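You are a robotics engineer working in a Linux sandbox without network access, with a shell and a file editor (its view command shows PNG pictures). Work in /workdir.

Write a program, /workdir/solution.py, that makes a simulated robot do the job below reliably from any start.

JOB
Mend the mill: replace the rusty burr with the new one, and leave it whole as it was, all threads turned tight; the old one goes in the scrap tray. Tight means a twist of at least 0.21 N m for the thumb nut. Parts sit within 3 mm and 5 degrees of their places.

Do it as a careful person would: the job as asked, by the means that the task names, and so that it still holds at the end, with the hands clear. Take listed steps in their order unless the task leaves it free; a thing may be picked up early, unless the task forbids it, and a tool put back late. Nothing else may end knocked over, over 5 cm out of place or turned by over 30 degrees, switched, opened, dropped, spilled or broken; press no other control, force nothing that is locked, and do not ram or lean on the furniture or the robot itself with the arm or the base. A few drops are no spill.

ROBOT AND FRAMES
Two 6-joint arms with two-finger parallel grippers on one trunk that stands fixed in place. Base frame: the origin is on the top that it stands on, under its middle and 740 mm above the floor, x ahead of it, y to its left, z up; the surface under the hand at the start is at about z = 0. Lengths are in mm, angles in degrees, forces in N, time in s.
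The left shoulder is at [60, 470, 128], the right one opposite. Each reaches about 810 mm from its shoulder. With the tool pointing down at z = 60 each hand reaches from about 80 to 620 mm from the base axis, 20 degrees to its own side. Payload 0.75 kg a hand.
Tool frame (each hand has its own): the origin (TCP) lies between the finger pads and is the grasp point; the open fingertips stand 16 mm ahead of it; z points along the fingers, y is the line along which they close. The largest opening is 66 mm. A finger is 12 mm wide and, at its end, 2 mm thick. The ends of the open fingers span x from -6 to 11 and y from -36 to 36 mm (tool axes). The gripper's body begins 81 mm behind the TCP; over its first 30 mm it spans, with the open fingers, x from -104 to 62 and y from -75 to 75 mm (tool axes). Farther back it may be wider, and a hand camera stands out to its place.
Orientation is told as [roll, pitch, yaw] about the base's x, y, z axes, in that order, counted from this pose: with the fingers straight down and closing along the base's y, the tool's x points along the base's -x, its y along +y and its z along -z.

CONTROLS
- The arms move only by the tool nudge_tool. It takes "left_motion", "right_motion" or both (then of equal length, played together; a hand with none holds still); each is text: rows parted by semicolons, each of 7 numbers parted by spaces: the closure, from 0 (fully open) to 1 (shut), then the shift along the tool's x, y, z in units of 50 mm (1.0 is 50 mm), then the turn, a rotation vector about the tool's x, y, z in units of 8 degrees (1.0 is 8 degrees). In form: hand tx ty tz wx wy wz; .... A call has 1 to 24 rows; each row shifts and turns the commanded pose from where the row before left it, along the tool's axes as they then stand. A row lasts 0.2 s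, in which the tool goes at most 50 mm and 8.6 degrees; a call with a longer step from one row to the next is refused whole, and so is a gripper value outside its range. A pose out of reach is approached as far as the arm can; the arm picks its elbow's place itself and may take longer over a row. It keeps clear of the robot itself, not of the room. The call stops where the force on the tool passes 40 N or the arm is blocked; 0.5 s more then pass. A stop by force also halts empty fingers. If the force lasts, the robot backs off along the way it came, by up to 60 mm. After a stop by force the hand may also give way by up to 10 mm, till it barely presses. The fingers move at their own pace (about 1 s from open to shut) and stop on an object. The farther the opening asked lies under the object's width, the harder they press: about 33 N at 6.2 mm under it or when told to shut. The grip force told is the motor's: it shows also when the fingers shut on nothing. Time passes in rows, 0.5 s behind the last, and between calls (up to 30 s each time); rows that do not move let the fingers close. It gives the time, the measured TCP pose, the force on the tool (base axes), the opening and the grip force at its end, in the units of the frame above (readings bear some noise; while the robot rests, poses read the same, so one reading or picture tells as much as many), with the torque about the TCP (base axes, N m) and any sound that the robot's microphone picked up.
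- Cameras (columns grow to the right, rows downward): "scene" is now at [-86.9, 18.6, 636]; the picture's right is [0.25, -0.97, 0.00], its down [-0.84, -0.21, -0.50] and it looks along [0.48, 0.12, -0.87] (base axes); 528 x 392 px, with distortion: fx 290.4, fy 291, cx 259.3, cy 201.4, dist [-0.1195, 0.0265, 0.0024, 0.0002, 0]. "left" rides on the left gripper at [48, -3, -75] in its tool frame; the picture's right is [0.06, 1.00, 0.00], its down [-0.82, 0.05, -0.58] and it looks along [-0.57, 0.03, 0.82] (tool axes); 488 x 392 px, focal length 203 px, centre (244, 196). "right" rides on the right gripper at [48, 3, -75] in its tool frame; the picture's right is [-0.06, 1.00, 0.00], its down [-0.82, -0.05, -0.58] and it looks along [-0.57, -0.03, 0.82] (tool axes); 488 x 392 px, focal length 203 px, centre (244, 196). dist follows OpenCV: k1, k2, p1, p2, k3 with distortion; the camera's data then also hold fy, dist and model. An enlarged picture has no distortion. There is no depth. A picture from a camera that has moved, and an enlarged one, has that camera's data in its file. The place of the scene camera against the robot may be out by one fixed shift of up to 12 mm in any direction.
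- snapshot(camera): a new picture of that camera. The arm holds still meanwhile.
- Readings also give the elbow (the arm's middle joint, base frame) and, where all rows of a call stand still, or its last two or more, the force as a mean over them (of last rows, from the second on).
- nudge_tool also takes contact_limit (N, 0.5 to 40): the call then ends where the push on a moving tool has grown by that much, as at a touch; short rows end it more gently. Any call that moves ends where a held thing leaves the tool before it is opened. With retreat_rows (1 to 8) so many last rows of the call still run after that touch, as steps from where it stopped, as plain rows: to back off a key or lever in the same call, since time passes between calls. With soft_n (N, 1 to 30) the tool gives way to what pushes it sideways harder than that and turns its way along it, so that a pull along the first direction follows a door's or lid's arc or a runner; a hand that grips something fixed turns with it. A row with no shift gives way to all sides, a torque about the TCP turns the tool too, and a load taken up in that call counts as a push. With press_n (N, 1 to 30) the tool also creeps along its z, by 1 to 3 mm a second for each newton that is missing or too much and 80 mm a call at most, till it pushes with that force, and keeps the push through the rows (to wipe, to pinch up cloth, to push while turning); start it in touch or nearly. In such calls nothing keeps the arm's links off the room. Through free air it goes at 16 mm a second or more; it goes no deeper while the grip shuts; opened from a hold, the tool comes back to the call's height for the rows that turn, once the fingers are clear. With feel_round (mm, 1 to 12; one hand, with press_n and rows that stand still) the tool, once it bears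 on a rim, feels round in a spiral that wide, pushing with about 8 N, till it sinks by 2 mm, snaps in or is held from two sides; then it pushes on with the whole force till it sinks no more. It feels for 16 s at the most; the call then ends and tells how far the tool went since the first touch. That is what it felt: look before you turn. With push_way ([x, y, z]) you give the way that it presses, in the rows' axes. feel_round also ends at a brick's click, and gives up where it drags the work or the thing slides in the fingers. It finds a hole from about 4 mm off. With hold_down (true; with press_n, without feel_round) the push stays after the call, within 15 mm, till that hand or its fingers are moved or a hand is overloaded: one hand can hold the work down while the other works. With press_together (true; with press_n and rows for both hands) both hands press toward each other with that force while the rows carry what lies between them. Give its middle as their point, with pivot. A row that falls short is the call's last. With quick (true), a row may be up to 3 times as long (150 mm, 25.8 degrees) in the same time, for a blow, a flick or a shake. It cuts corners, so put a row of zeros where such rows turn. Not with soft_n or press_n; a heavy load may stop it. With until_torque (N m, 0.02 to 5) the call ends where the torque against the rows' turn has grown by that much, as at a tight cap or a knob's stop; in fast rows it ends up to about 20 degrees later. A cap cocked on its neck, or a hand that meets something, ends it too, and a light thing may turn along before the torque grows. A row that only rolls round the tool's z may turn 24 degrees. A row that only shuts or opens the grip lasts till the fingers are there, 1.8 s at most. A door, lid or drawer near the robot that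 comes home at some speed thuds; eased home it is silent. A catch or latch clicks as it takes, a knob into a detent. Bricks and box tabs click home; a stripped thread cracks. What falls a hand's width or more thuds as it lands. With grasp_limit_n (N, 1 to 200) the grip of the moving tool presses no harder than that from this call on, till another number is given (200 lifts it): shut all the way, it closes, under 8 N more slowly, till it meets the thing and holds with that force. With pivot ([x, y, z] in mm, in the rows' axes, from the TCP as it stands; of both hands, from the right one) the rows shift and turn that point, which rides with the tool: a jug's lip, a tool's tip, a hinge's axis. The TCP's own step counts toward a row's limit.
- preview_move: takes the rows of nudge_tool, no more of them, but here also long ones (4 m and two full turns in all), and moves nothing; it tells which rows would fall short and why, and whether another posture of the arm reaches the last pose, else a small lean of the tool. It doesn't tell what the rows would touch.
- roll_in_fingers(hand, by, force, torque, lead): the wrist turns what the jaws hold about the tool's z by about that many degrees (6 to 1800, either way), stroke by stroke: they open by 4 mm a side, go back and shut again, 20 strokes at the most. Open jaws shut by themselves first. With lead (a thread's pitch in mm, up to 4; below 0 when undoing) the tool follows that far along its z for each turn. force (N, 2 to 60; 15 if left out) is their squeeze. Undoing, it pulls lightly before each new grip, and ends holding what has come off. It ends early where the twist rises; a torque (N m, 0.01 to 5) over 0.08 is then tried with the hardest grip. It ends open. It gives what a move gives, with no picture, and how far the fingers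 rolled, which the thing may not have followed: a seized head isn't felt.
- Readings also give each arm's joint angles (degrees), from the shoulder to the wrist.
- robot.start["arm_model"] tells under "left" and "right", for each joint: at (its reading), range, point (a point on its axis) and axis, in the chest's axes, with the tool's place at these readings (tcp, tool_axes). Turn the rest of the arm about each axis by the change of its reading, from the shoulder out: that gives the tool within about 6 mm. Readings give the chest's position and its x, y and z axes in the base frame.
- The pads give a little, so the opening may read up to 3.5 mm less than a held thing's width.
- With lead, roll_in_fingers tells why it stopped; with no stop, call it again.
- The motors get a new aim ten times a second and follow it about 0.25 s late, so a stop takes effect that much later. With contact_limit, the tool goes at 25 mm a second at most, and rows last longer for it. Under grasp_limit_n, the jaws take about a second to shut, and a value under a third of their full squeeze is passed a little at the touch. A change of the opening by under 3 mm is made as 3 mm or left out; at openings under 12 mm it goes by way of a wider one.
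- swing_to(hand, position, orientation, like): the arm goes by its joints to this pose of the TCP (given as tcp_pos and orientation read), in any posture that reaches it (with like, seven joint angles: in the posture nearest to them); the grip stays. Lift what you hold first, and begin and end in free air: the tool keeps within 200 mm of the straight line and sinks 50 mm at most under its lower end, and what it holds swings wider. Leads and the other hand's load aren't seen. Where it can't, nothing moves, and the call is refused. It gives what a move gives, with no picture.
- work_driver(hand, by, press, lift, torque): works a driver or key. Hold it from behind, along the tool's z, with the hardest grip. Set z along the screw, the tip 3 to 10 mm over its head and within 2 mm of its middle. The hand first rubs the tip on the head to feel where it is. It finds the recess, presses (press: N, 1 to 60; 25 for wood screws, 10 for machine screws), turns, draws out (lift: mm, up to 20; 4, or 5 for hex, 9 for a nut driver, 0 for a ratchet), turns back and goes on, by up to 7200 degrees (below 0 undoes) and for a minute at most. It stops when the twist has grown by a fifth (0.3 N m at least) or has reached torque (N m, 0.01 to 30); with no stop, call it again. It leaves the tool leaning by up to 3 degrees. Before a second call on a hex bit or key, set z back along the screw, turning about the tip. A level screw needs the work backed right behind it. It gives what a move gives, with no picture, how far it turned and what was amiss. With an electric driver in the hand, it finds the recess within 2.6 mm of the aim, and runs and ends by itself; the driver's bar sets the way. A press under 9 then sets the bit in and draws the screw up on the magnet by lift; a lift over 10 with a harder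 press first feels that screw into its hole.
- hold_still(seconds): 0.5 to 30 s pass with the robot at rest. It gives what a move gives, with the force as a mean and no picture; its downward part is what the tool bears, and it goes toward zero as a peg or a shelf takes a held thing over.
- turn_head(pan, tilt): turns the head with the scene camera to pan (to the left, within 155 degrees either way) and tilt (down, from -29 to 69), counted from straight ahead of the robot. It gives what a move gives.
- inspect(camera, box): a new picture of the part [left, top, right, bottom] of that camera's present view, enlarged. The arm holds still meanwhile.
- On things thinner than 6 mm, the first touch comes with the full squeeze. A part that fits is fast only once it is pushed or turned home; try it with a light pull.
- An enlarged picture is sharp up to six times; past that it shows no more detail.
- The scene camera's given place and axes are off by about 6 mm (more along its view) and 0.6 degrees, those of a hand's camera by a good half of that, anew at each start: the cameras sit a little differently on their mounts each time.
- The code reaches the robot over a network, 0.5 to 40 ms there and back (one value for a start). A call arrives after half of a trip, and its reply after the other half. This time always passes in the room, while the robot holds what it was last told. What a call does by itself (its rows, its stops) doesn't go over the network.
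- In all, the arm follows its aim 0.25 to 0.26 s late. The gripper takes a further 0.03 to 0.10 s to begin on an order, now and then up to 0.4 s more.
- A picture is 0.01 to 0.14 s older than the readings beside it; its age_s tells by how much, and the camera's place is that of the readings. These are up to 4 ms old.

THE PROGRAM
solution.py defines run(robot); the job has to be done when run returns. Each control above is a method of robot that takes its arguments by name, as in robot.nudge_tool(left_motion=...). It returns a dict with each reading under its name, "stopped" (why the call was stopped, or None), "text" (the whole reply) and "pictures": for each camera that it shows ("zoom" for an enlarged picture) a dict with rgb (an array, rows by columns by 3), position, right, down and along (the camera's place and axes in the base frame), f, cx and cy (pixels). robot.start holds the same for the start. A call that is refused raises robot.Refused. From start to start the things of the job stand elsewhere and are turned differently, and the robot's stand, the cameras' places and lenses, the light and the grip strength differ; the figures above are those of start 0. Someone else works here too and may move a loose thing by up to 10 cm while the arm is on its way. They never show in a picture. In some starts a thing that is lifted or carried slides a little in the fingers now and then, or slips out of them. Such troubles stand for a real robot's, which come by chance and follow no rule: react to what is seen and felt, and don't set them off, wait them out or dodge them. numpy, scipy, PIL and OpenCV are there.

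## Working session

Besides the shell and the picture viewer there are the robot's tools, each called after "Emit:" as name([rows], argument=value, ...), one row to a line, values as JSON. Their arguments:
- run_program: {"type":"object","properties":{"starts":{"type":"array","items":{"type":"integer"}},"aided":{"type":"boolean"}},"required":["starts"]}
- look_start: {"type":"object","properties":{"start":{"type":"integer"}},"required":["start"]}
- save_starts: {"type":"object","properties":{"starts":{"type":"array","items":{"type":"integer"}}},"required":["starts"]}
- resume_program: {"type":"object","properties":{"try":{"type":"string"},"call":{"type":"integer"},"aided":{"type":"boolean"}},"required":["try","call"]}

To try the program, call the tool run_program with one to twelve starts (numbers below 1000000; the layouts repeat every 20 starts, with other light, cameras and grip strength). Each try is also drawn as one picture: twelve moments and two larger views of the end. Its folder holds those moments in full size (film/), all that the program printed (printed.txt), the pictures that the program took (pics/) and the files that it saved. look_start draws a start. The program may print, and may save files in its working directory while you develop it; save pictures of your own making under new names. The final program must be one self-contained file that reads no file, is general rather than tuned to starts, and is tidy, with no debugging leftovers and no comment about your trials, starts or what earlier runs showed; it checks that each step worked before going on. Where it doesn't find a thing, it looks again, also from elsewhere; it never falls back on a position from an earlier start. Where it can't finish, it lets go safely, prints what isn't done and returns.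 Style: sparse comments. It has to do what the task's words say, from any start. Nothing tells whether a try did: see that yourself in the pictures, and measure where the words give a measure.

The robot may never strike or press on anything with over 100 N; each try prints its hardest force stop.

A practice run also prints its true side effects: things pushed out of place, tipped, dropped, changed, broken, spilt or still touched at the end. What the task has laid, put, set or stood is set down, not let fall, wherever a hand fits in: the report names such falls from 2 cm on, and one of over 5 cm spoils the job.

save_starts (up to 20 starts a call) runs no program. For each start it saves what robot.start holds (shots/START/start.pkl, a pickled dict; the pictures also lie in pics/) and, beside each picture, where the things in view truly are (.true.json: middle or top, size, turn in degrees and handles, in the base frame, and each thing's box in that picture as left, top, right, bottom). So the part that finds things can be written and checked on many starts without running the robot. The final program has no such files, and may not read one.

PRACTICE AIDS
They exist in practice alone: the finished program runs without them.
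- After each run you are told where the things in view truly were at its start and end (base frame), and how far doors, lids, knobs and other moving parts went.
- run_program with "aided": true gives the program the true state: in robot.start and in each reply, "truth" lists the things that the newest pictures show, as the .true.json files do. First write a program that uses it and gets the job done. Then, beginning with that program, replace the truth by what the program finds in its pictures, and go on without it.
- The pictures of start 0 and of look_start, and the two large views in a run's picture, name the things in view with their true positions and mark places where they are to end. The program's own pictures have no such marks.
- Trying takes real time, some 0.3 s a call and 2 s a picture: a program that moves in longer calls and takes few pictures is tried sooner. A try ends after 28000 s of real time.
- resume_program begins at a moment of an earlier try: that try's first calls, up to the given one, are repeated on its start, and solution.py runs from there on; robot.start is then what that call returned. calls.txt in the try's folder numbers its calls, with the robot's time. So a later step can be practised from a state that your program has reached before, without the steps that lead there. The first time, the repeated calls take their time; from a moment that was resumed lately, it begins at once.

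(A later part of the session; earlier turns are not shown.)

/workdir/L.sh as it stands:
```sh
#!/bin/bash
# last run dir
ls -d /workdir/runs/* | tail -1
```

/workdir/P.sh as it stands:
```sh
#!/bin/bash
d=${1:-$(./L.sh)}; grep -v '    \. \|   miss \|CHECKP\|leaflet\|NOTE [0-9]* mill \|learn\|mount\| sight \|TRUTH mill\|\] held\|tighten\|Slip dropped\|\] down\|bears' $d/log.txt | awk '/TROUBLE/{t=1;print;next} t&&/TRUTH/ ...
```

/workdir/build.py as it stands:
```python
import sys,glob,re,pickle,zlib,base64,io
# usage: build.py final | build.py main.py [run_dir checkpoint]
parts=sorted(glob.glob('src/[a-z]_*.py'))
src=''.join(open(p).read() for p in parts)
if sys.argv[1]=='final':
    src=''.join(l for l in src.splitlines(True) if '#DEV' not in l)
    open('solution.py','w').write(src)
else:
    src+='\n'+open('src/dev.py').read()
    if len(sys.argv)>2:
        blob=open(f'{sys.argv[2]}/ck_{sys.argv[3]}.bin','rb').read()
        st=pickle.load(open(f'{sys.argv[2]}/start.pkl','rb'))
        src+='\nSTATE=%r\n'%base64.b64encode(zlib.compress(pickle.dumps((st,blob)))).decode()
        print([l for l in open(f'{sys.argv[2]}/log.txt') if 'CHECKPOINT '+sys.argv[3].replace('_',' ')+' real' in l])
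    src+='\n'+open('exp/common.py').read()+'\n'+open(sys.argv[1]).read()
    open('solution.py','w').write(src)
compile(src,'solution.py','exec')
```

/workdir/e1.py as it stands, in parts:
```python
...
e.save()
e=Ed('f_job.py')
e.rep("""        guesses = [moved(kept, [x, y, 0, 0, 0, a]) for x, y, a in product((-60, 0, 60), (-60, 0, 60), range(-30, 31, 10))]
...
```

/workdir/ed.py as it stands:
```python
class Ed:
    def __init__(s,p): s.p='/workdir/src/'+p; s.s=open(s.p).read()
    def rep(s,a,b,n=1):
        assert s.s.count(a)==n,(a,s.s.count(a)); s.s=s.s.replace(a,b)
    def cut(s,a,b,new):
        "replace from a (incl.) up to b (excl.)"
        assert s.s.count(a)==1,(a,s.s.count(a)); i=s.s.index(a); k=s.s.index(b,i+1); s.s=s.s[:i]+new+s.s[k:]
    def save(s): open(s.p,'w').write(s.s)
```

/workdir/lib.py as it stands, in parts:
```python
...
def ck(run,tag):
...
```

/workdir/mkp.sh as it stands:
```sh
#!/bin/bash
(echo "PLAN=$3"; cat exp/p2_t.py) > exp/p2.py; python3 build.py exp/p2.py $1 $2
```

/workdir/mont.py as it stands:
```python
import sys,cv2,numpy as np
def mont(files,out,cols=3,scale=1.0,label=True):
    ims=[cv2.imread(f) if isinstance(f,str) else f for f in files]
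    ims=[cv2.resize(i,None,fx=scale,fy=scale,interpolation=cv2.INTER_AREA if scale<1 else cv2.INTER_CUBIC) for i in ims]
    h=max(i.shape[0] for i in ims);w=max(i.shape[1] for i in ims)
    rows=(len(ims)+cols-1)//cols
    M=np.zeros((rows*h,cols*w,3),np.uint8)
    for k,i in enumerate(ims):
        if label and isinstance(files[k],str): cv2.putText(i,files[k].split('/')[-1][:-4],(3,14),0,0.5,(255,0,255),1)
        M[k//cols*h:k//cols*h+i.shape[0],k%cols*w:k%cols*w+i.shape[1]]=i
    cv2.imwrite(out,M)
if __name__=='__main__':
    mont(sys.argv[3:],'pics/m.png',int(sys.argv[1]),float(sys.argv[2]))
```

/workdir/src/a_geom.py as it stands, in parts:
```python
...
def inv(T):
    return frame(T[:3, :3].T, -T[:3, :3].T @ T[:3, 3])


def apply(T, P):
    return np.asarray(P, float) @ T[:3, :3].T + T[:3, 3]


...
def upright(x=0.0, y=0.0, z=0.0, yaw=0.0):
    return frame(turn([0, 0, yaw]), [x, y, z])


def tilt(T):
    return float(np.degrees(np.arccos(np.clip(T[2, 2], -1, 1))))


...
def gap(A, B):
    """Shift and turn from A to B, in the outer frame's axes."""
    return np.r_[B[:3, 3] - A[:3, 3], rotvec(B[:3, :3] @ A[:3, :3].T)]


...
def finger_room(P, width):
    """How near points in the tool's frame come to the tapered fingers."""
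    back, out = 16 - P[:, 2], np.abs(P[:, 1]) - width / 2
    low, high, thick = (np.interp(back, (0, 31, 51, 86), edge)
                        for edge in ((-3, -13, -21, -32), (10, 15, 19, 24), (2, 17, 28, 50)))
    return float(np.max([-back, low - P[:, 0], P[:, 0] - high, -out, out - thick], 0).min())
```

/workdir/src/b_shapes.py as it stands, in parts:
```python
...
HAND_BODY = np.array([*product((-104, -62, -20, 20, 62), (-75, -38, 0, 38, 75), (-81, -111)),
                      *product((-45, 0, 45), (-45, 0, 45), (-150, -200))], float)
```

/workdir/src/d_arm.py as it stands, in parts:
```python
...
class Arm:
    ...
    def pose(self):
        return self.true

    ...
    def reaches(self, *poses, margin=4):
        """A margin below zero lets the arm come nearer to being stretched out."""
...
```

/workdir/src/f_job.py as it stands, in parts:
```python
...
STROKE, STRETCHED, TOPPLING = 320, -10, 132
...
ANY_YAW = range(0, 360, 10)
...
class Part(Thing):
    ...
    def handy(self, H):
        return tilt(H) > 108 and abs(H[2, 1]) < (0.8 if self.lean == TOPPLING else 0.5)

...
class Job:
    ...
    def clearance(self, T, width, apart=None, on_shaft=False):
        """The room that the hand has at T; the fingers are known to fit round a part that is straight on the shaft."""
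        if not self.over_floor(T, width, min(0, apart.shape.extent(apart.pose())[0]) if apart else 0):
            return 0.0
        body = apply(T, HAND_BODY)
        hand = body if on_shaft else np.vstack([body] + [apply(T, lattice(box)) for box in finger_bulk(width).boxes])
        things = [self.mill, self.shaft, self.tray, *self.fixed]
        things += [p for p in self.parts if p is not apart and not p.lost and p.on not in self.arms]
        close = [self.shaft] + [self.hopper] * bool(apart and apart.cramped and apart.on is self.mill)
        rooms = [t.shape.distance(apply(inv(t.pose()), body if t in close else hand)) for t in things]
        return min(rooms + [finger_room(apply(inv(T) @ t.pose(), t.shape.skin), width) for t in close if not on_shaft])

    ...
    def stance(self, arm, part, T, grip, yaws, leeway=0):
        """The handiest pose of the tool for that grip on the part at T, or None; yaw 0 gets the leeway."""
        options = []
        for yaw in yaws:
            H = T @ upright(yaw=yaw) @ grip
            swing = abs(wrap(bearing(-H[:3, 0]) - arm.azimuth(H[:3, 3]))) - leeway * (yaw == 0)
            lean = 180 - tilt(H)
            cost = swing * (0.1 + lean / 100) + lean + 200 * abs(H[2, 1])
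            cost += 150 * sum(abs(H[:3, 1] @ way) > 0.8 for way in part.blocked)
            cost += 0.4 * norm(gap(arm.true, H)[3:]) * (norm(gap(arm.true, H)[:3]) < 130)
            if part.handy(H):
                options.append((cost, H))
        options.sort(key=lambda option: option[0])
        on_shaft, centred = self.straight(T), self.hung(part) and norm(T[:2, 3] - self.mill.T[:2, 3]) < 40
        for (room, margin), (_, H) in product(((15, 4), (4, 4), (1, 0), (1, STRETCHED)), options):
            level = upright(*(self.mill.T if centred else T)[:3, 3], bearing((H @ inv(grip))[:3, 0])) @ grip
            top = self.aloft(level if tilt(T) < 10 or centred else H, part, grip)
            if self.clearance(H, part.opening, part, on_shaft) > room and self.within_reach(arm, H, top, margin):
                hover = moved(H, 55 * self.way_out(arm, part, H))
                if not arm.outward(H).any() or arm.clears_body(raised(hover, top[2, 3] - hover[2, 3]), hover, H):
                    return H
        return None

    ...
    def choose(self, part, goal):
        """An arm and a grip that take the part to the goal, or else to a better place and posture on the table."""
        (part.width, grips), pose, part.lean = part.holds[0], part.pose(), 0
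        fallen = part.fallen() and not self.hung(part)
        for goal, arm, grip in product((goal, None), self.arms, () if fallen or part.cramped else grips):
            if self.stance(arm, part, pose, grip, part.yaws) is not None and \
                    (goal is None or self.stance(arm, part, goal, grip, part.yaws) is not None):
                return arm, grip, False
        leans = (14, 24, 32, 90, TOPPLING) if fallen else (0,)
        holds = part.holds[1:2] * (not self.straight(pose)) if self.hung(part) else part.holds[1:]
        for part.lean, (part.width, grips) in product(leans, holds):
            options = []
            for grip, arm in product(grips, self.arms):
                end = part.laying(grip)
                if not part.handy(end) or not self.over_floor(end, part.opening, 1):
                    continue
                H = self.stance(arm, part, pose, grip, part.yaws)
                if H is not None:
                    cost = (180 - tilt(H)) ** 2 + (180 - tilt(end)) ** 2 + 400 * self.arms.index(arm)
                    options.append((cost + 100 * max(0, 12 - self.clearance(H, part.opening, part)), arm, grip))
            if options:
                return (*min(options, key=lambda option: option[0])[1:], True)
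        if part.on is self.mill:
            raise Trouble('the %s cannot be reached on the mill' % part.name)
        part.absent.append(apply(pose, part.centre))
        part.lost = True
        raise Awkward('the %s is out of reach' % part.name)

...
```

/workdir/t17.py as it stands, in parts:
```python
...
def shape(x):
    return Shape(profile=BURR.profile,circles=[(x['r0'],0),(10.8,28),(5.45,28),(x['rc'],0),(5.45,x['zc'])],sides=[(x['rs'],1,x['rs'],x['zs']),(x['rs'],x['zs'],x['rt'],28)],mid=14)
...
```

View /workdir/pics/m.png

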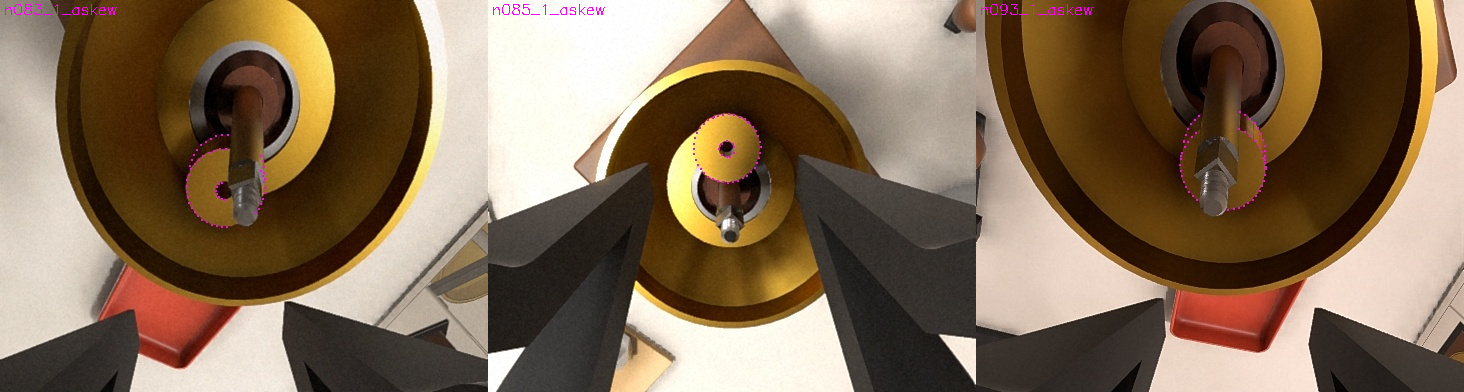

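```bash
cd /workdir && sed -n 225,250p src/a_geom.py; cat > t34.py <<'E'
from lib import *
for tag in ('step399','step404','step408','step430'):
    j=ck(72,tag); p=j.nut
    print(tag, gap(np.eye(4),p.T), tilt(p.T), p.cramped)
    arm,grip,b=j.choose(p,None)
    H=j.stance(arm,p,p.pose(),grip,p.yaws)
    print(arm.hand, 'tilt',tilt(H), 'clear',j.clearance(H,p.opening,p), p.width,p.opening, (inv(j.mill.T)@H)[:3,3], 'grip',grip[:3,3])
    for t in (j.shaft,j.hopper): print('   ',t.name, finger_room(apply(inv(H) @ t.pose(), t.shape.skin), p.opening))
    for w,grips in p.holds:
        best=[]
        for g in grips:
            for yaw in ANY_YAW:
                H=p.pose()@upright(yaw=yaw)@g
                if p.handy(H): best.append((round(j.clearance(H,w+10,p),1),round(tilt(H)),yaw,[a.reaches(H,margin=0) for a in j.arms]))
        print('  ',w,sorted(best)[::-1][:4])
E
python3 t34.py
```

```text
def finger_edges(width):
    lines = []
    for side in (-1, 1):
        a, b, c, d, e = ([x, side * (width / 2 - 0.13 + y), z] for x, y, z in
                         ((14.3, 15.9, -15), (8.9, 1.5, 15), (8.9, 0, 15), (-1.1, 0, 15), (-19.4, 5.2, -35)))
        lines += [(a, b), (c, d), (d, e)]
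    return Shape(lines=lines)


def finger_bulk(width):
    boxes, y = [], width / 2 - 0.8
    for x0, x1, thick, z0, z1 in ((-5, 11.5, 7.5, 6, 16), (-9, 13.5, 13, -4, 6), (-13, 15, 18, -15, -4),
                                  (-21, 19, 28, -35, -15), (-32, 24, 50, -70, -35)):
        boxes += [((x0, y, z0), (x1, y + thick, z1)), ((x0, -y - thick, z0), (x1, -y, z1))]
    return Shape(boxes=boxes)


def finger_room(P, width):
    """How near points in the tool's frame come to the tapered fingers."""
    back, out = 16 - P[:, 2], np.abs(P[:, 1]) - width / 2
    low, high, thick = (np.interp(back, (0, 31, 51, 86), edge)
                        for edge in ((-3, -13, -21, -32), (10, 15, 19, 24), (2, 17, 28, 50)))
    return float(np.max([-back, low - P[:, 0], P[:, 0] - high, -out, out - thick], 0).min())

step399 [ 11.74  11.34 129.2  -13.09  14.35  90.6 ] 17.441025563017735 True
right tilt 161.11665128891343 clear 1.168750144483834 26.5 36.5 [ 10.46  13.36 150.55] grip [-4.71  0.   20.96]
    shaft 6.705691501584507
    hopper 1.168750144483834
   26.5 [(-6.3, 163, 160, [True, False]), (-9.1, 163, 170, [True, False]), (-9.6, 163, 150, [True, False]), (-9.8, 163, 40, [True, False])]
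   26.5 [(-1.0, 168, 150, [True, True]), (-1.0, 161, 340, [True, True]), (-1.0, 161, 160, [True, True]), (-1.3, 170, 160, [True, True])]
   26.5 [(1.2, 161, 340, [True, True]), (1.2, 161, 160, [True, True]), (1.0, 168, 150, [True, True]), (0.9, 170, 160, [True, True])]
   16 []
step404 [ 11.25  15.19 132.25  -0.19   0.01  91.1 ] 0.17226530023607212 True
right tilt 165.0259965367472 clear 1.515305438038233 26.5 36.5 [  8.18  11.46 149.22] grip [ 4.84  0.   16.97]
    shaft 12.408609436739857
    hopper 1.515305438038233
   26.5 [(-0.1, 180, 140, [True, False]), (-1.4, 180, 150, [True, True]), (-2.1, 180, 160, [True, True]), (-2.4, 180, 130, [True, True])]
   26.5 [(1.8, 155, 320, [True, True]), (1.6, 165, 320, [True, True]), (1.5, 165, 140, [True, False]), (1.4, 165, 330, [True, True])]
   26.5 [(3.8, 155, 320, [True, True]), (3.2, 165, 320, [True, True]), (3.1, 155, 330, [True, True]), (2.9, 165, 330, [True, True])]
   16 []
step408 [ 11.81  16.   131.38  -0.51   1.35  91.1 ] 1.295756277333953 True
left tilt 156.24906727760427 clear 1.220000048243211 26.5 36.5 [ 11.7   16.03 149.95] grip [-0.45  0.   18.57]
    shaft 12.200399408127206
    hopper 1.220000048243211
   26.5 [(-1.4, 179, 140, [True, False]), (-2.1, 179, 150, [True, True]), (-3.7, 179, 130, [True, True]), (-3.9, 179, 320, [True, True])]
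   26.5 [(1.2, 156, 320, [True, True]), (0.9, 166, 320, [True, True]), (0.2, 166, 150, [True, True]), (0.2, 166, 140, [True, False])]
   26.5 [(2.7, 156, 330, [True, True]), (2.7, 156, 320, [True, True]), (2.4, 166, 320, [True, True]), (1.7, 166, 140, [True, False])]
   16 []
step430 [ 11.96  15.89 130.37  -0.11   0.21  91.1 ] 0.2156064373514957 True
right tilt 175.19774534882032 clear 1.5847033129863064 26.5 36.5 [  9.42  12.8  151.57] grip [ 4.08  0.   21.19]
    shaft 12.585177419402218
    hopper 1.5847033129863064
   26.5 [(-1.0, 180, 140, [True, False]), (-2.8, 180, 150, [True, True]), (-3.5, 180, 320, [True, True]), (-3.5, 180, 160, [True, True])]
   26.5 [(0.9, 165, 320, [True, True]), (0.5, 155, 320, [True, True]), (0.3, 155, 330, [True, True]), (-0.0, 165, 330, [True, True])]
   26.5 [(2.7, 165, 320, [True, True]), (2.0, 155, 330, [True, True]), (2.0, 155, 320, [True, True]), (1.9, 165, 140, [True, False])]
   16 []
```

```bash
cd /workdir && cat > /tmp/e.py <<'E'
from ed import Ed
e=Ed('f_job.py')
e.rep("""        for (room, margin), (_, H) in product(((15, 4), (4, 4), (1, 0), (1, STRETCHED)), options):
""","""        demands = [(15, 4), (4, 4), (1, 0), (1, STRETCHED)] + [(-0.5, 0), (-2.5, 0)] * part.cramped
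        for (room, margin), (_, H) in product(demands, options):
""")
e.rep("""                if H is not None:
                    cost = (180 - tilt(H)) ** 2 + (180 - tilt(end)) ** 2 + 400 * self.arms.index(arm)
                    options.append((cost + 100 * max(0, 12 - self.clearance(H, part.opening, part)), arm, grip))
""","""                room = 0 if H is None else self.clearance(H, part.opening, part)
                if room > 0:
                    cost = (180 - tilt(H)) ** 2 + (180 - tilt(end)) ** 2 + 400 * self.arms.index(arm)
                    options.append((cost + 100 * max(0, 12 - room), arm, grip))
""")
e.rep("""            return 0.0
        body = apply(T, HAND_BODY)""","""            return -np.inf
        body = apply(T, HAND_BODY)""")
e.save()
E
python3 /tmp/e.py; grep -n "clearance(" src/f_job.py
```

```text
142:    def clearance(self, T, width, apart=None, on_shaft=False):
178:            if self.clearance(H, part.opening, part, on_shaft) > room and self.within_reach(arm, H, top, margin):
244:            if self.clearance(T, 66) > 15 and self.within_reach(arm, T, self.aloft(T)):
514:                room = 0 if H is None else self.clearance(H, part.opening, part)
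709:                if H is not None and self.clearance(H, part.opening, part) > margin and all(
```

```bash
cd /workdir && ./mkp.sh runs/072_start1514 step390 "[('thumb nut',12,30,212,25,0),('thumb nut',30,120,205,30,0),('thumb nut',8,250,206,15,0)]"
```

```text
['[390] CHECKPOINT step390 real 381\n']
```

Emit:
resume_program(try="072_start1514", call=390, aided=true)

```text
start 1514: the program ran to its end; ended at 1730 s after 525 calls; force stops 8, the hardest at 62 N; side effects: none; picture: runs/073_start1514/film.png
truly, at the start (base frame, mm): coffee mill middle [204.0, -19.0, 99.0], turned -122.0 degrees; new burr middle [258.0, 172.0, 23.0], turned 141.0 degrees; ring burr middle [204.0, -19.0, 110.0], turned -122.0 degrees; bean hopper middle [204.0, -19.0, 145.0], turned -122.0 degrees; mill crank middle [182.0, -55.0, 196.0], turned -122.0 degrees; thumb nut middle [204.0, -19.0, 196.0], turned -122.0 degrees; rusty burr middle [204.0, -19.0, 111.0], turned -122.0 degrees; mill scrap top [279.0, -213.0, 4.0], turned -83.0 degrees; scrap tray middle [279.0, -213.0, 12.0], turned -83.0 degrees; coffee mill leaflet middle [516.0, -20.0, 133.0], turned -70.0 degrees; spare part board middle [260.0, 197.0, 5.0], turned -114.0 degrees
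truly, at the end (base frame, mm): coffee mill middle [204.0, -19.0, 99.0], turned -122.0 degrees; new burr middle [258.0, 172.0, 23.0], turned 141.0 degrees; ring burr middle [205.0, -18.0, 110.0], turned -122.0 degrees; bean hopper middle [205.0, -17.0, 145.0], turned -123.0 degrees; mill crank middle [70.0, -190.0, 18.0], turned 79.0 degrees; thumb nut middle [188.0, -41.0, 145.0], turned 146.0 degrees; rusty burr middle [204.0, -19.0, 111.0], turned -122.0 degrees; mill scrap top [279.0, -213.0, 4.0], turned -83.0 degrees; small yellow t-shirt middle [298.0, -610.0, 31.0], its own corners (two of the hem, then the upper outer ends) [[219.0, -615.0, 1.0], [291.0, -607.0, 1.0], [347.0, -709.0, 1.0], [243.0, -534.0, 1.0]], the middle of its top edge [382.0, -634.0, 5.0], 21% lying open; spare part board middle [260.0, 197.0, 5.0], turned -114.0 degrees; scrap tray middle [279.0, -213.0, 12.0], turned -83.0 degrees
dropped 2
the thumb nut needs another grip
the thumb nut needs another grip
dropped 1
dropped 0
the thumb nut is not where it was
the thumb nut needs another grip
the thumb nut is not where it was
stopped in row 24 (right hand): the force on the tool passed its limit at 49 N (the readings are from after the stop); the commanded pose is now the measured one
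stopped in row 10 (right hand): the force on the tool passed its limit at 50 N (the readings are from after the stop); the commanded pose is now the measured one
stopped in row 9 (right hand): the force on the tool passed its limit at 47 N (the readings are from after the stop); the commanded pose is now the measured one
stopped in row 10 (right hand): the force on the tool passed its limit at 46 N (the readings are from after the stop); the commanded pose is now the measured one
stopped in row 9 (right hand): the force on the tool passed its limit at 43 N (the readings are from after the stop); the commanded pose is now the measured one
stopped in row 10 (right hand): the force on the tool passed its limit at 62 N (the readings are from after the stop); the commanded pose is now the measured one
stopped in row 10 (right hand): the force on the tool passed its limit at 48 N (the readings are from after the stop); the commanded pose is now the measured one
stopped in row 10 (right hand): the force on the tool passed its limit at 48 N (the readings are from after the stop); the commanded pose is now the measured one
Not done: the new burr is not in its place; the ring burr is not in its place; the hopper is not in its place; the crank is not in its place; the thumb nut is not in its place; the thumb nut is not tight; the rusty burr is not seen in the scrap tray
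```

```bash
cd /workdir && ./P.sh runs/073_start1514 130 | grep -v "TRUTH \(rusty\|new\|ring\|crank\|hopper\)" | head -100
```

```text
[393] 77 inspect nut 0.34 0.32 [0.6 -0.43 187.38 1.27 0.8 0.] True
[393] TRUTH nut [211.0, -39.0, 138.0] -123.00 0
[396] 79 recognise nut 0.51 [226.35 -28.33 131.84] 14.21 
[399] 81 recognise nut 0.87 [219.8 -28.61 129.86] 12.90 
[402] 83 askew nut 0.81 [12.59 12.96 129.14 -7.97 13.91 149.15] 11.85
[405] 85 askew nut 0.63 [11.55 12.93 128.89 -3.33 13.97 148.99] 10.63
[410] TRUTH nut [210.0, -39.0, 139.0] -125.00 4
[424] TRUTH nut [356.0, -361.0, 8.0] 147.00 0
[427] 86 locate nut 0.77 [370.09 -349.86 1.2] 0.87
[427] 87 locate nut 0.49 [370.08 -350.21 22.09] 178.84
[430] TRUTH nut [355.0, -359.0, 8.0] 146.00 0
[431] RESULT ok nut 5
[438] DROPPED nut 12 30 212 25 0
[438] TRUTH nut [218.0, -6.0, 139.0] 94.00 169
[443] 90 inspect nut 0.31 0.25 [1.8 -1.67 192.69 0.74 -2.54 0.] False
[443] TRUTH nut [218.0, -6.0, 139.0] 94.00 169
   (1 low)
[449] 94 recognise nut 0.77 [231.82 3.45 128.71] 9.20 
[453] 96 askew nut 0.79 [-21.01 6.03 125.47 21.15 1.76 120.44] 17.48
[458] 98 askew nut 0.63 [-19.23 4.74 126. 12.5 3.82 121.48] 10.75
[462] touch nut 3.06 [1.6 3.1 9.6] [0.04 0.49 2.56 -0.21 0.03 -0.03]
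[464] TRUTH nut [219.0, -6.0, 139.0] 93.00 170
[480] TRUTH nut [372.0, -345.0, 8.0] -106.00 180
[483] 99 locate nut 0.71 [386.48 -334.91 -4.01] 0.25
[483] 100 locate nut 0.70 [386.42 -334.94 16.9] 179.72
[483] TROUBLE Awkward the nut needs another grip thumb nut
[487] 101 locate nut 0.73 [387.35 -333.89 17.23] 179.69
[487] 102 locate nut 0.74 [387.5 -333.89 -3.72] 0.55
[492] TRUTH nut [372.0, -345.0, 8.0] -106.00 180
[507] TRUTH nut [372.0, -349.0, 13.0] -20.00 90
[513] 104 recognise nut 0.51 [377.23 -323.62 14.5] 83.61 
[514] 105 recognise nut 0.50 [377.68 -323.76 14.47] 84.45 
   (1 low)
[516] 107 recognise nut 0.45 [293.18 -508.56 25.02] 129.22 
   (1 low)
[522] 109 recognise nut 0.82 [380.22 -350.27 16.44] 89.91 
[526] 110 locate nut 0.76 [383.09 -346.24 13.72] 89.89
[526] 111 locate nut 0.50 [390.31 -326.54 13.74] 90.04
[526] TROUBLE Awkward the nut needs another grip thumb nut
[531] 112 locate nut 0.78 [383.1 -346.19 14.25] 89.75
[531] 113 locate nut 0.58 [390.23 -326.47 14.13] 90.21
[534] TRUTH nut [372.0, -349.0, 13.0] -20.00 90
[549] TRUTH nut [368.0, -348.0, 8.0] -11.00 0
[553] 114 locate nut 0.79 [382.3 -338.14 1.24] 0.46
[553] 115 locate nut 0.50 [382.21 -338.28 22.11] 179.32
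[556] 116 locate nut 0.77 [382.19 -337.94 0.61] 0.36
[556] 117 locate nut 0.52 [382.09 -338. 21.53] 179.46
[562] TRUTH nut [368.0, -348.0, 8.0] -12.00 0
[563] RESULT ok nut 12
[570] DROPPED nut 30 120 205 30 0
[570] TRUTH nut [201.0, -6.0, 140.0] 24.00 90
[575] 120 inspect nut 0.32 0.24 [2.09 -0.45 186.96 2.72 -3.43 0.] True
[575] TRUTH nut [201.0, -6.0, 140.0] 24.00 90
   (2 low)
[585] 126 recognise nut 0.76 [209.05 9.15 139.91] 88.02 
[589] 128 askew nut 0.73 [-10.96 -16.92 144.22 -43.22 81.49 43.94] 89.25
[592] 130 askew nut 0.77 [-10.81 -16.56 141.3 -43.48 81.73 43.95] 89.57
[598] TRUTH nut [201.0, -6.0, 140.0] 24.00 90
[613] TRUTH nut [370.0, -349.0, 8.0] 141.00 0
[617] 131 locate nut 0.79 [384.51 -338.78 1.01] 0.45
[617] 132 locate nut 0.53 [384.61 -339. 21.93] 179.03
[623] TRUTH nut [371.0, -349.0, 8.0] 142.00 0
[624] RESULT ok nut 5
[631] DROPPED nut 8 250 206 15 0
[631] TRUTH nut [188.0, -41.0, 145.0] 146.00 129
[636] 135 inspect nut 0.30 0.27 [0.8 0.03 187.55 3.99 0.06 0.] True
[636] TRUTH nut [188.0, -41.0, 145.0] 146.00 129
   (20 low)
[678] 160 recognise nut 0.45 [288.09 -506.22 24.56] 129.36 
   (1 low)
[682] 162 recognise nut 0.54 [474.4 650.77 6.93] 29.35 
   (13 low)
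[706] 176 recognise nut 0.48 [458.67 705.05 12.78] 64.23 
   (3 low)
[732] 186 recognise nut 0.55 [340.69 -554.22 25.06] 153.93 
[733] 187 recognise nut 0.48 [244.06 -490.29 5.02] 18.92 
[734] 188 recognise nut 0.53 [310.06 -545.57 3.45] 3.36 
[739] 189 locate nut 0.29 [319.71 -565.21 17.68] 153.07
[739] 190 locate nut 0.29 [319.09 -550.21 6.83] 21.19
   (1 low)
[739] TROUBLE Awkward the nut is not where it was thumb nut
[745] 193 recognise nut 0.49 [314.23 -545.91 5.99] 21.94 
   (1 low)
[747] 195 recognise nut 0.47 [276.58 -511.03 23.22] 122.67 
[748] 196 recognise nut 0.46 [275.72 -510.05 24.41] 122.71 
[751] 197 recognise nut 0.45 [515.76 755.68 23.25] 146.56 
[754] 198 recognise nut 0.45 [304.57 -520.27 25.09] 127.32 
   (6 low)
[765] 205 recognise nut 0.47 [317.44 -568.16 4.38] 9.24 
   (2 low)
[770] 208 recognise nut 0.45 [275.63 -510.62 23.73] 122.70 
[771] 209 recognise nut 0.46 [306.79 -528.28 6.07] 23.73 
   (1 low)
[775] 211 recognise nut 0.48 [466.19 684.46 13.24] 61.89 
[776] 212 recognise nut 0.46 [492.68 642.48 24.1] 156.75 
[779] 213 recognise nut 0.47 [505.37 645.55 24.15] 157.14 
   (15 low)
[808] 229 recognise nut 0.49 [263.38 -487.43 6.48] 25.93 
[809] 230 recognise nut 0.52 [614.07 -788.04 6.24] 18.74 
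   (2 low)
```

```bash
cd /workdir && d=runs/073_start1514; grep -n "TROUBLE\|NOTE 13[5-9] \|NOTE 14[0-2] " $d/log.txt | sed -n '5,40p' | cut -c1-250; grep -n -m1 -B12 -A3 "passed its limit" $d/log.txt | cut -c1-260
```

```text
436:[631] TROUBLE Slip dropped 0 thumb nut
451:[636] NOTE 135 inspect thumb nut 0.30 0.27 [  0.8    0.03 187.55   3.99   0.06   0.  ] True
456:[639] NOTE 136 sight all 0.71 mil 0.68 sha 0.40 hop 0.71 [216.48 -10.41   0.73] [  -0.27   -0.6  -121.51]
457:[639] NOTE 137 recognise thumb nut 0.14 [215.01 -12.72 127.41] 3.77 [(np.float64(0.14), 18), (np.float64(0.01), 42), (np.float64(0.11), 23), (np.float64(0.11), 23), (np.float64(0.14), 4), (np.float64(-0.0), 41), (np.float64(0.12), 22), (np.float6
460:[642] NOTE 138 sight all 0.76 mil 0.85 sha 0.35 hop 0.73 [216.14 -10.56   1.11] [  -0.6    -0.62 -121.78]
461:[642] NOTE 139 recognise thumb nut 0.06 [216.22  -9.57 129.1 ] 20.24 [(np.float64(0.05), 1), (np.float64(0.06), 18), (np.float64(0.06), 20), (np.float64(-0.06), 45), (np.float64(0.01), 11), (np.float64(0.02), 6), (np.float64(0.04), 22), (np.float
465:[646] NOTE 140 sight all 0.73 mil 0.75 sha 0.22 hop 0.73 [216.09 -10.41   0.7 ] [  -0.37   -0.68 -121.82]
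466:[646] NOTE 141 recognise thumb nut 0.12 [215.7   -8.23 128.34] 16.96 [(np.float64(0.07), 17), (np.float64(0.06), 29), (np.float64(0.12), 17), (np.float64(0.05), 28), (np.float64(0.0), 10), (np.float64(0.09), 25), (np.float64(-0.07), 46), (np.floa
469:[649] NOTE 142 mill 0.68 [217.78 -14.84   0.44] -122.08 0.55
564:[739] TROUBLE Awkward the thumb nut is not where it was thumb nut
656:[826] TROUBLE Awkward the thumb nut needs another grip thumb nut
674:[832] TROUBLE Awkward the thumb nut is not where it was thumb nut
749:[905] TROUBLE Trouble stopped in row 24 (right hand): the force on the tool passed its limit at 49 N (the readings are from after the stop); the commanded pose is now the measured one thumb nut
759:[906] TROUBLE Trouble stopped in row 10 (right hand): the force on the tool passed its limit at 50 N (the readings are from after the stop); the commanded pose is now the measured one thumb nut
769:[907] TROUBLE Trouble stopped in row 9 (right hand): the force on the tool passed its limit at 47 N (the readings are from after the stop); the commanded pose is now the measured one thumb nut
779:[908] TROUBLE Trouble stopped in row 10 (right hand): the force on the tool passed its limit at 46 N (the readings are from after the stop); the commanded pose is now the measured one thumb nut
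789:[909] TROUBLE Trouble stopped in row 9 (right hand): the force on the tool passed its limit at 43 N (the readings are from after the stop); the commanded pose is now the measured one thumb nut
799:[910] TROUBLE Trouble stopped in row 10 (right hand): the force on the tool passed its limit at 62 N (the readings are from after the stop); the commanded pose is now the measured one thumb nut
809:[911] TROUBLE Trouble stopped in row 10 (right hand): the force on the tool passed its limit at 48 N (the readings are from after the stop); the commanded pose is now the measured one thumb nut
819:[912] TROUBLE Trouble stopped in row 10 (right hand): the force on the tool passed its limit at 48 N (the readings are from after the stop); the commanded pose is now the measured one thumb nut
736-[896] NOTE 283 recognise thumb nut 0.25 [ 398.67 -595.55    2.92] 3.20 [(0.2, 63), (0.23, 90), (0.2, 62), (0.22, 62), (0.22, 89), (0.2, 59), (0.21, 83), (0.25, 3)]
737-[897] NOTE 284 recognise thumb nut 0.28 [ 316.43 -506.2    11.17] 62.42 [(0.2, 60), (0.18, 69), (0.1, 119), (0.28, 62), (0.12, 59), (0.26, 64), (0.12, 61), (0.14, 1)]
738-[898]    . r 1450.00 [ 295.98 -465.41  295.39] [ 1.8  5.1 -1.5] F [-4.1  0.3 -5. ] tw -0.02 w 43.90 0.00
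739-[898]    miss [ 5.89  4.57 -4.61  0.14  1.43  0.01] lag [ 1.2   0.24  0.15 -0.6   0.44  1.78  0.12  0.67  0.32  0.1   0.19  0.17] True
740-[899]    . l 1455.10 [194.95  53.67 258.86] [  1.2  -7.3 -75.2] F [-2.9  5.8 -4.2] tw -0.05 w 66.00 0.00
741-[899]    miss [-0.77  0.78 -3.57  1.17 -0.36 -0.1 ] lag [-0.17 -0.15 -0.16  0.12  0.12 -0.33  0.13  0.39  0.34  0.14  0.22  0.1 ] True
742-[901] NOTE 285 recognise thumb nut 0.49 [ 269.05 -497.91   25.13] 149.94 [(0.48, 150), (0.48, 26), (0.49, 150), (0.39, 27), (0.43, 16), (0.38, 48), (0.33, 144), (0.38, 5)]
743-[902] NOTE 286 recognise thumb nut 0.56 [ 611.56 -788.49    5.94] 18.69 [(0.33, 44), (np.float64(0.33), 149), (0.56, 19), (np.float64(0.32), 18), (np.float64(0.33), 146), (0.3, 148), (np.float64(0.35), 147), (0.38, 11)]
744-[903] NOTE 287 recognise thumb nut 0.44 [ 492.   -759.82   11.05] 44.73 [(0.42, 58), (0.39, 43), (0.39, 63), (np.float64(0.38), 112), (np.float64(0.32), 123), (0.44, 45), (0.42, 57), (0.39, 6)]
745-[903] CHECKPOINT step903 real 1435
746-[904]    . l 1491.50 [291.66 468.48 301.69] [-0.2  0.7 -2.9] F [-4.5 -0.4 -4.9] tw -0.02 w 66.00 0.10
747-[904]    miss [ 1.95 -1.54  1.69 -0.31 -0.94  0.12] lag [ 0.22 -0.58 -0.14 -0.59 -0.46 -0.15  0.12  0.39  0.34  0.15  0.22  0.1 ] True
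748:[905]    . r 1497.00 [ 609.02 -780.01  186.8 ] [ 16.9 -28.2 -62.4] F [-2.7  1.  -2. ] tw 0.04 w 43.90 0.00 stops so far: 1, the hardest at 49 N stopped in row 24 (right hand): the force on the tool passed its limit at 49 N (the readings are from after the 
749-[905] TROUBLE Trouble stopped in row 24 (right hand): the force on the tool passed its limit at 49 N (the readings are from after the stop); the commanded pose is now the measured one thumb nut
750-[905] TRUTH rusty burr [204.0, -19.0, 111.0] -122.00 0 mill [204.0, -19.0, 99.0]
751-[905] TRUTH new burr [258.0, 172.0, 23.0] 141.00 0 mill [204.0, -19.0, 99.0]
```

```bash
cd /workdir && d=runs/073_start1514; python3 mont.py 3 1 $d/n137_1* $d/n139_1* $d/n141_1*
```

```text
(no output)
```

View /workdir/pics/m.png

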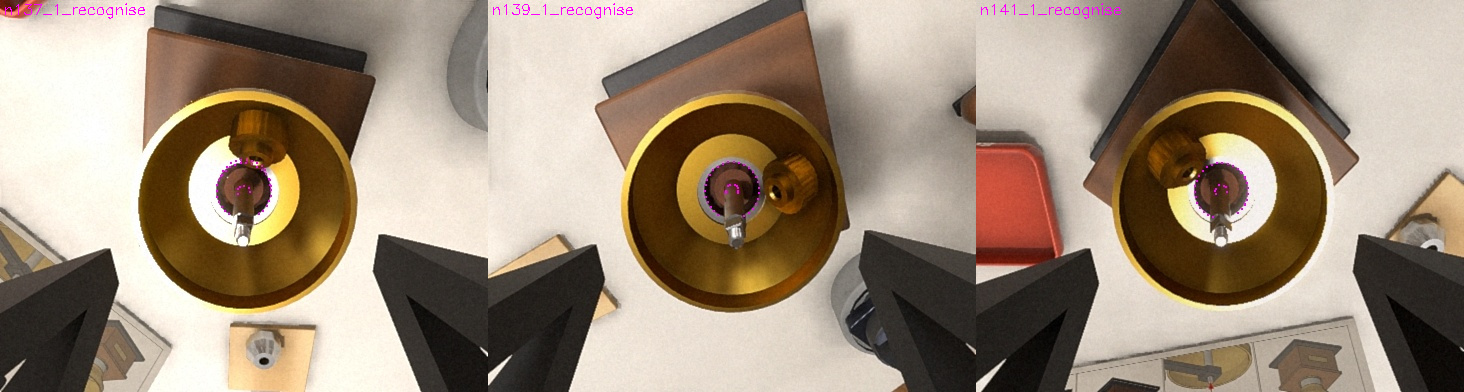

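```bash
cd /workdir && d=runs/073_start1514; python3 mont.py 3 1 $d/n286_0* $(ls $d/pics/*right.png | tail -1) $d/film/$(ls $d/film | tail -1); grep "^\[9\(0[5-9]\|1[0-9]\)\]    \. " $d/log.txt | cut -c1-130
```

```text
[905]    . r 1497.00 [ 609.02 -780.01  186.8 ] [ 16.9 -28.2 -62.4] F [-2.7  1.  -2. ] tw 0.04 w 43.90 0.00 stops so far: 1, the ha
[906]    . r 1529.40 [ 601.51 -786.62  183.71] [ 16.3 -29.4 -62.6] F [-7.6  5.4 -3.3] tw -0.00 w 43.90 0.00 stops so far: 2, the h
[907]    . r 1561.70 [ 601.39 -788.26  183.81] [ 16.2 -28.3 -62.9] F [-8.3  5.5 -3.2] tw -0.06 w 43.90 0.00 stops so far: 3, the h
[908]    . r 1594.00 [ 604.4  -790.18  182.87] [ 16.8 -30.1 -63.1] F [-0.1  0.9 -0.4] tw -0.10 w 43.70 0.10 stops so far: 4, the h
[909]    . r 1626.10 [ 602.6  -788.27  182.97] [ 16.2 -28.7 -62.6] F [-4.   2.7 -2.4] tw -0.10 w 43.70 0.00 stops so far: 5, the h
[910]    . r 1657.90 [ 606.93 -788.95  183.03] [ 16.9 -30.8 -63.1] F [-7.2  3.3 -1.8] tw -0.01 w 43.90 0.30 stops so far: 6, the h
[911]    . r 1690.40 [ 601.62 -787.47  183.06] [ 15.9 -27.6 -62.7] F [-6.6  4.5 -3.5] tw -0.04 w 43.90 0.00 stops so far: 7, the h
[912]    . r 1722.20 [ 602.39 -787.48  183.47] [ 16.6 -29.6 -62.9] F [-8.1  4.2 -2.8] tw -0.03 w 43.90 0.10 stops so far: 8, the h
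[913]    . r 1723.40 [ 601.98 -787.41  185.85] [ 16.5 -29.5 -62.9] F [-10.1   6.   -3.6] tw -0.02 w 58.00 0.10 stops so far: 8, th
[914]    . r 1728.60 [ 283.56 -471.29  304.64] [ 0.6  2.5 -2.5] F [ 6.4 -0.7  3.2] tw 0.01 w 58.00 0.00 stops so far: 8, the harde
[915]    . l 1729.50 [291.05 468.78 302.48] [-0.1  0.8 -2.9] F [ 0.3  0.8 -0.2] tw 0.04 w 66.00 0.00 stops so far: 8, the hardest 
```

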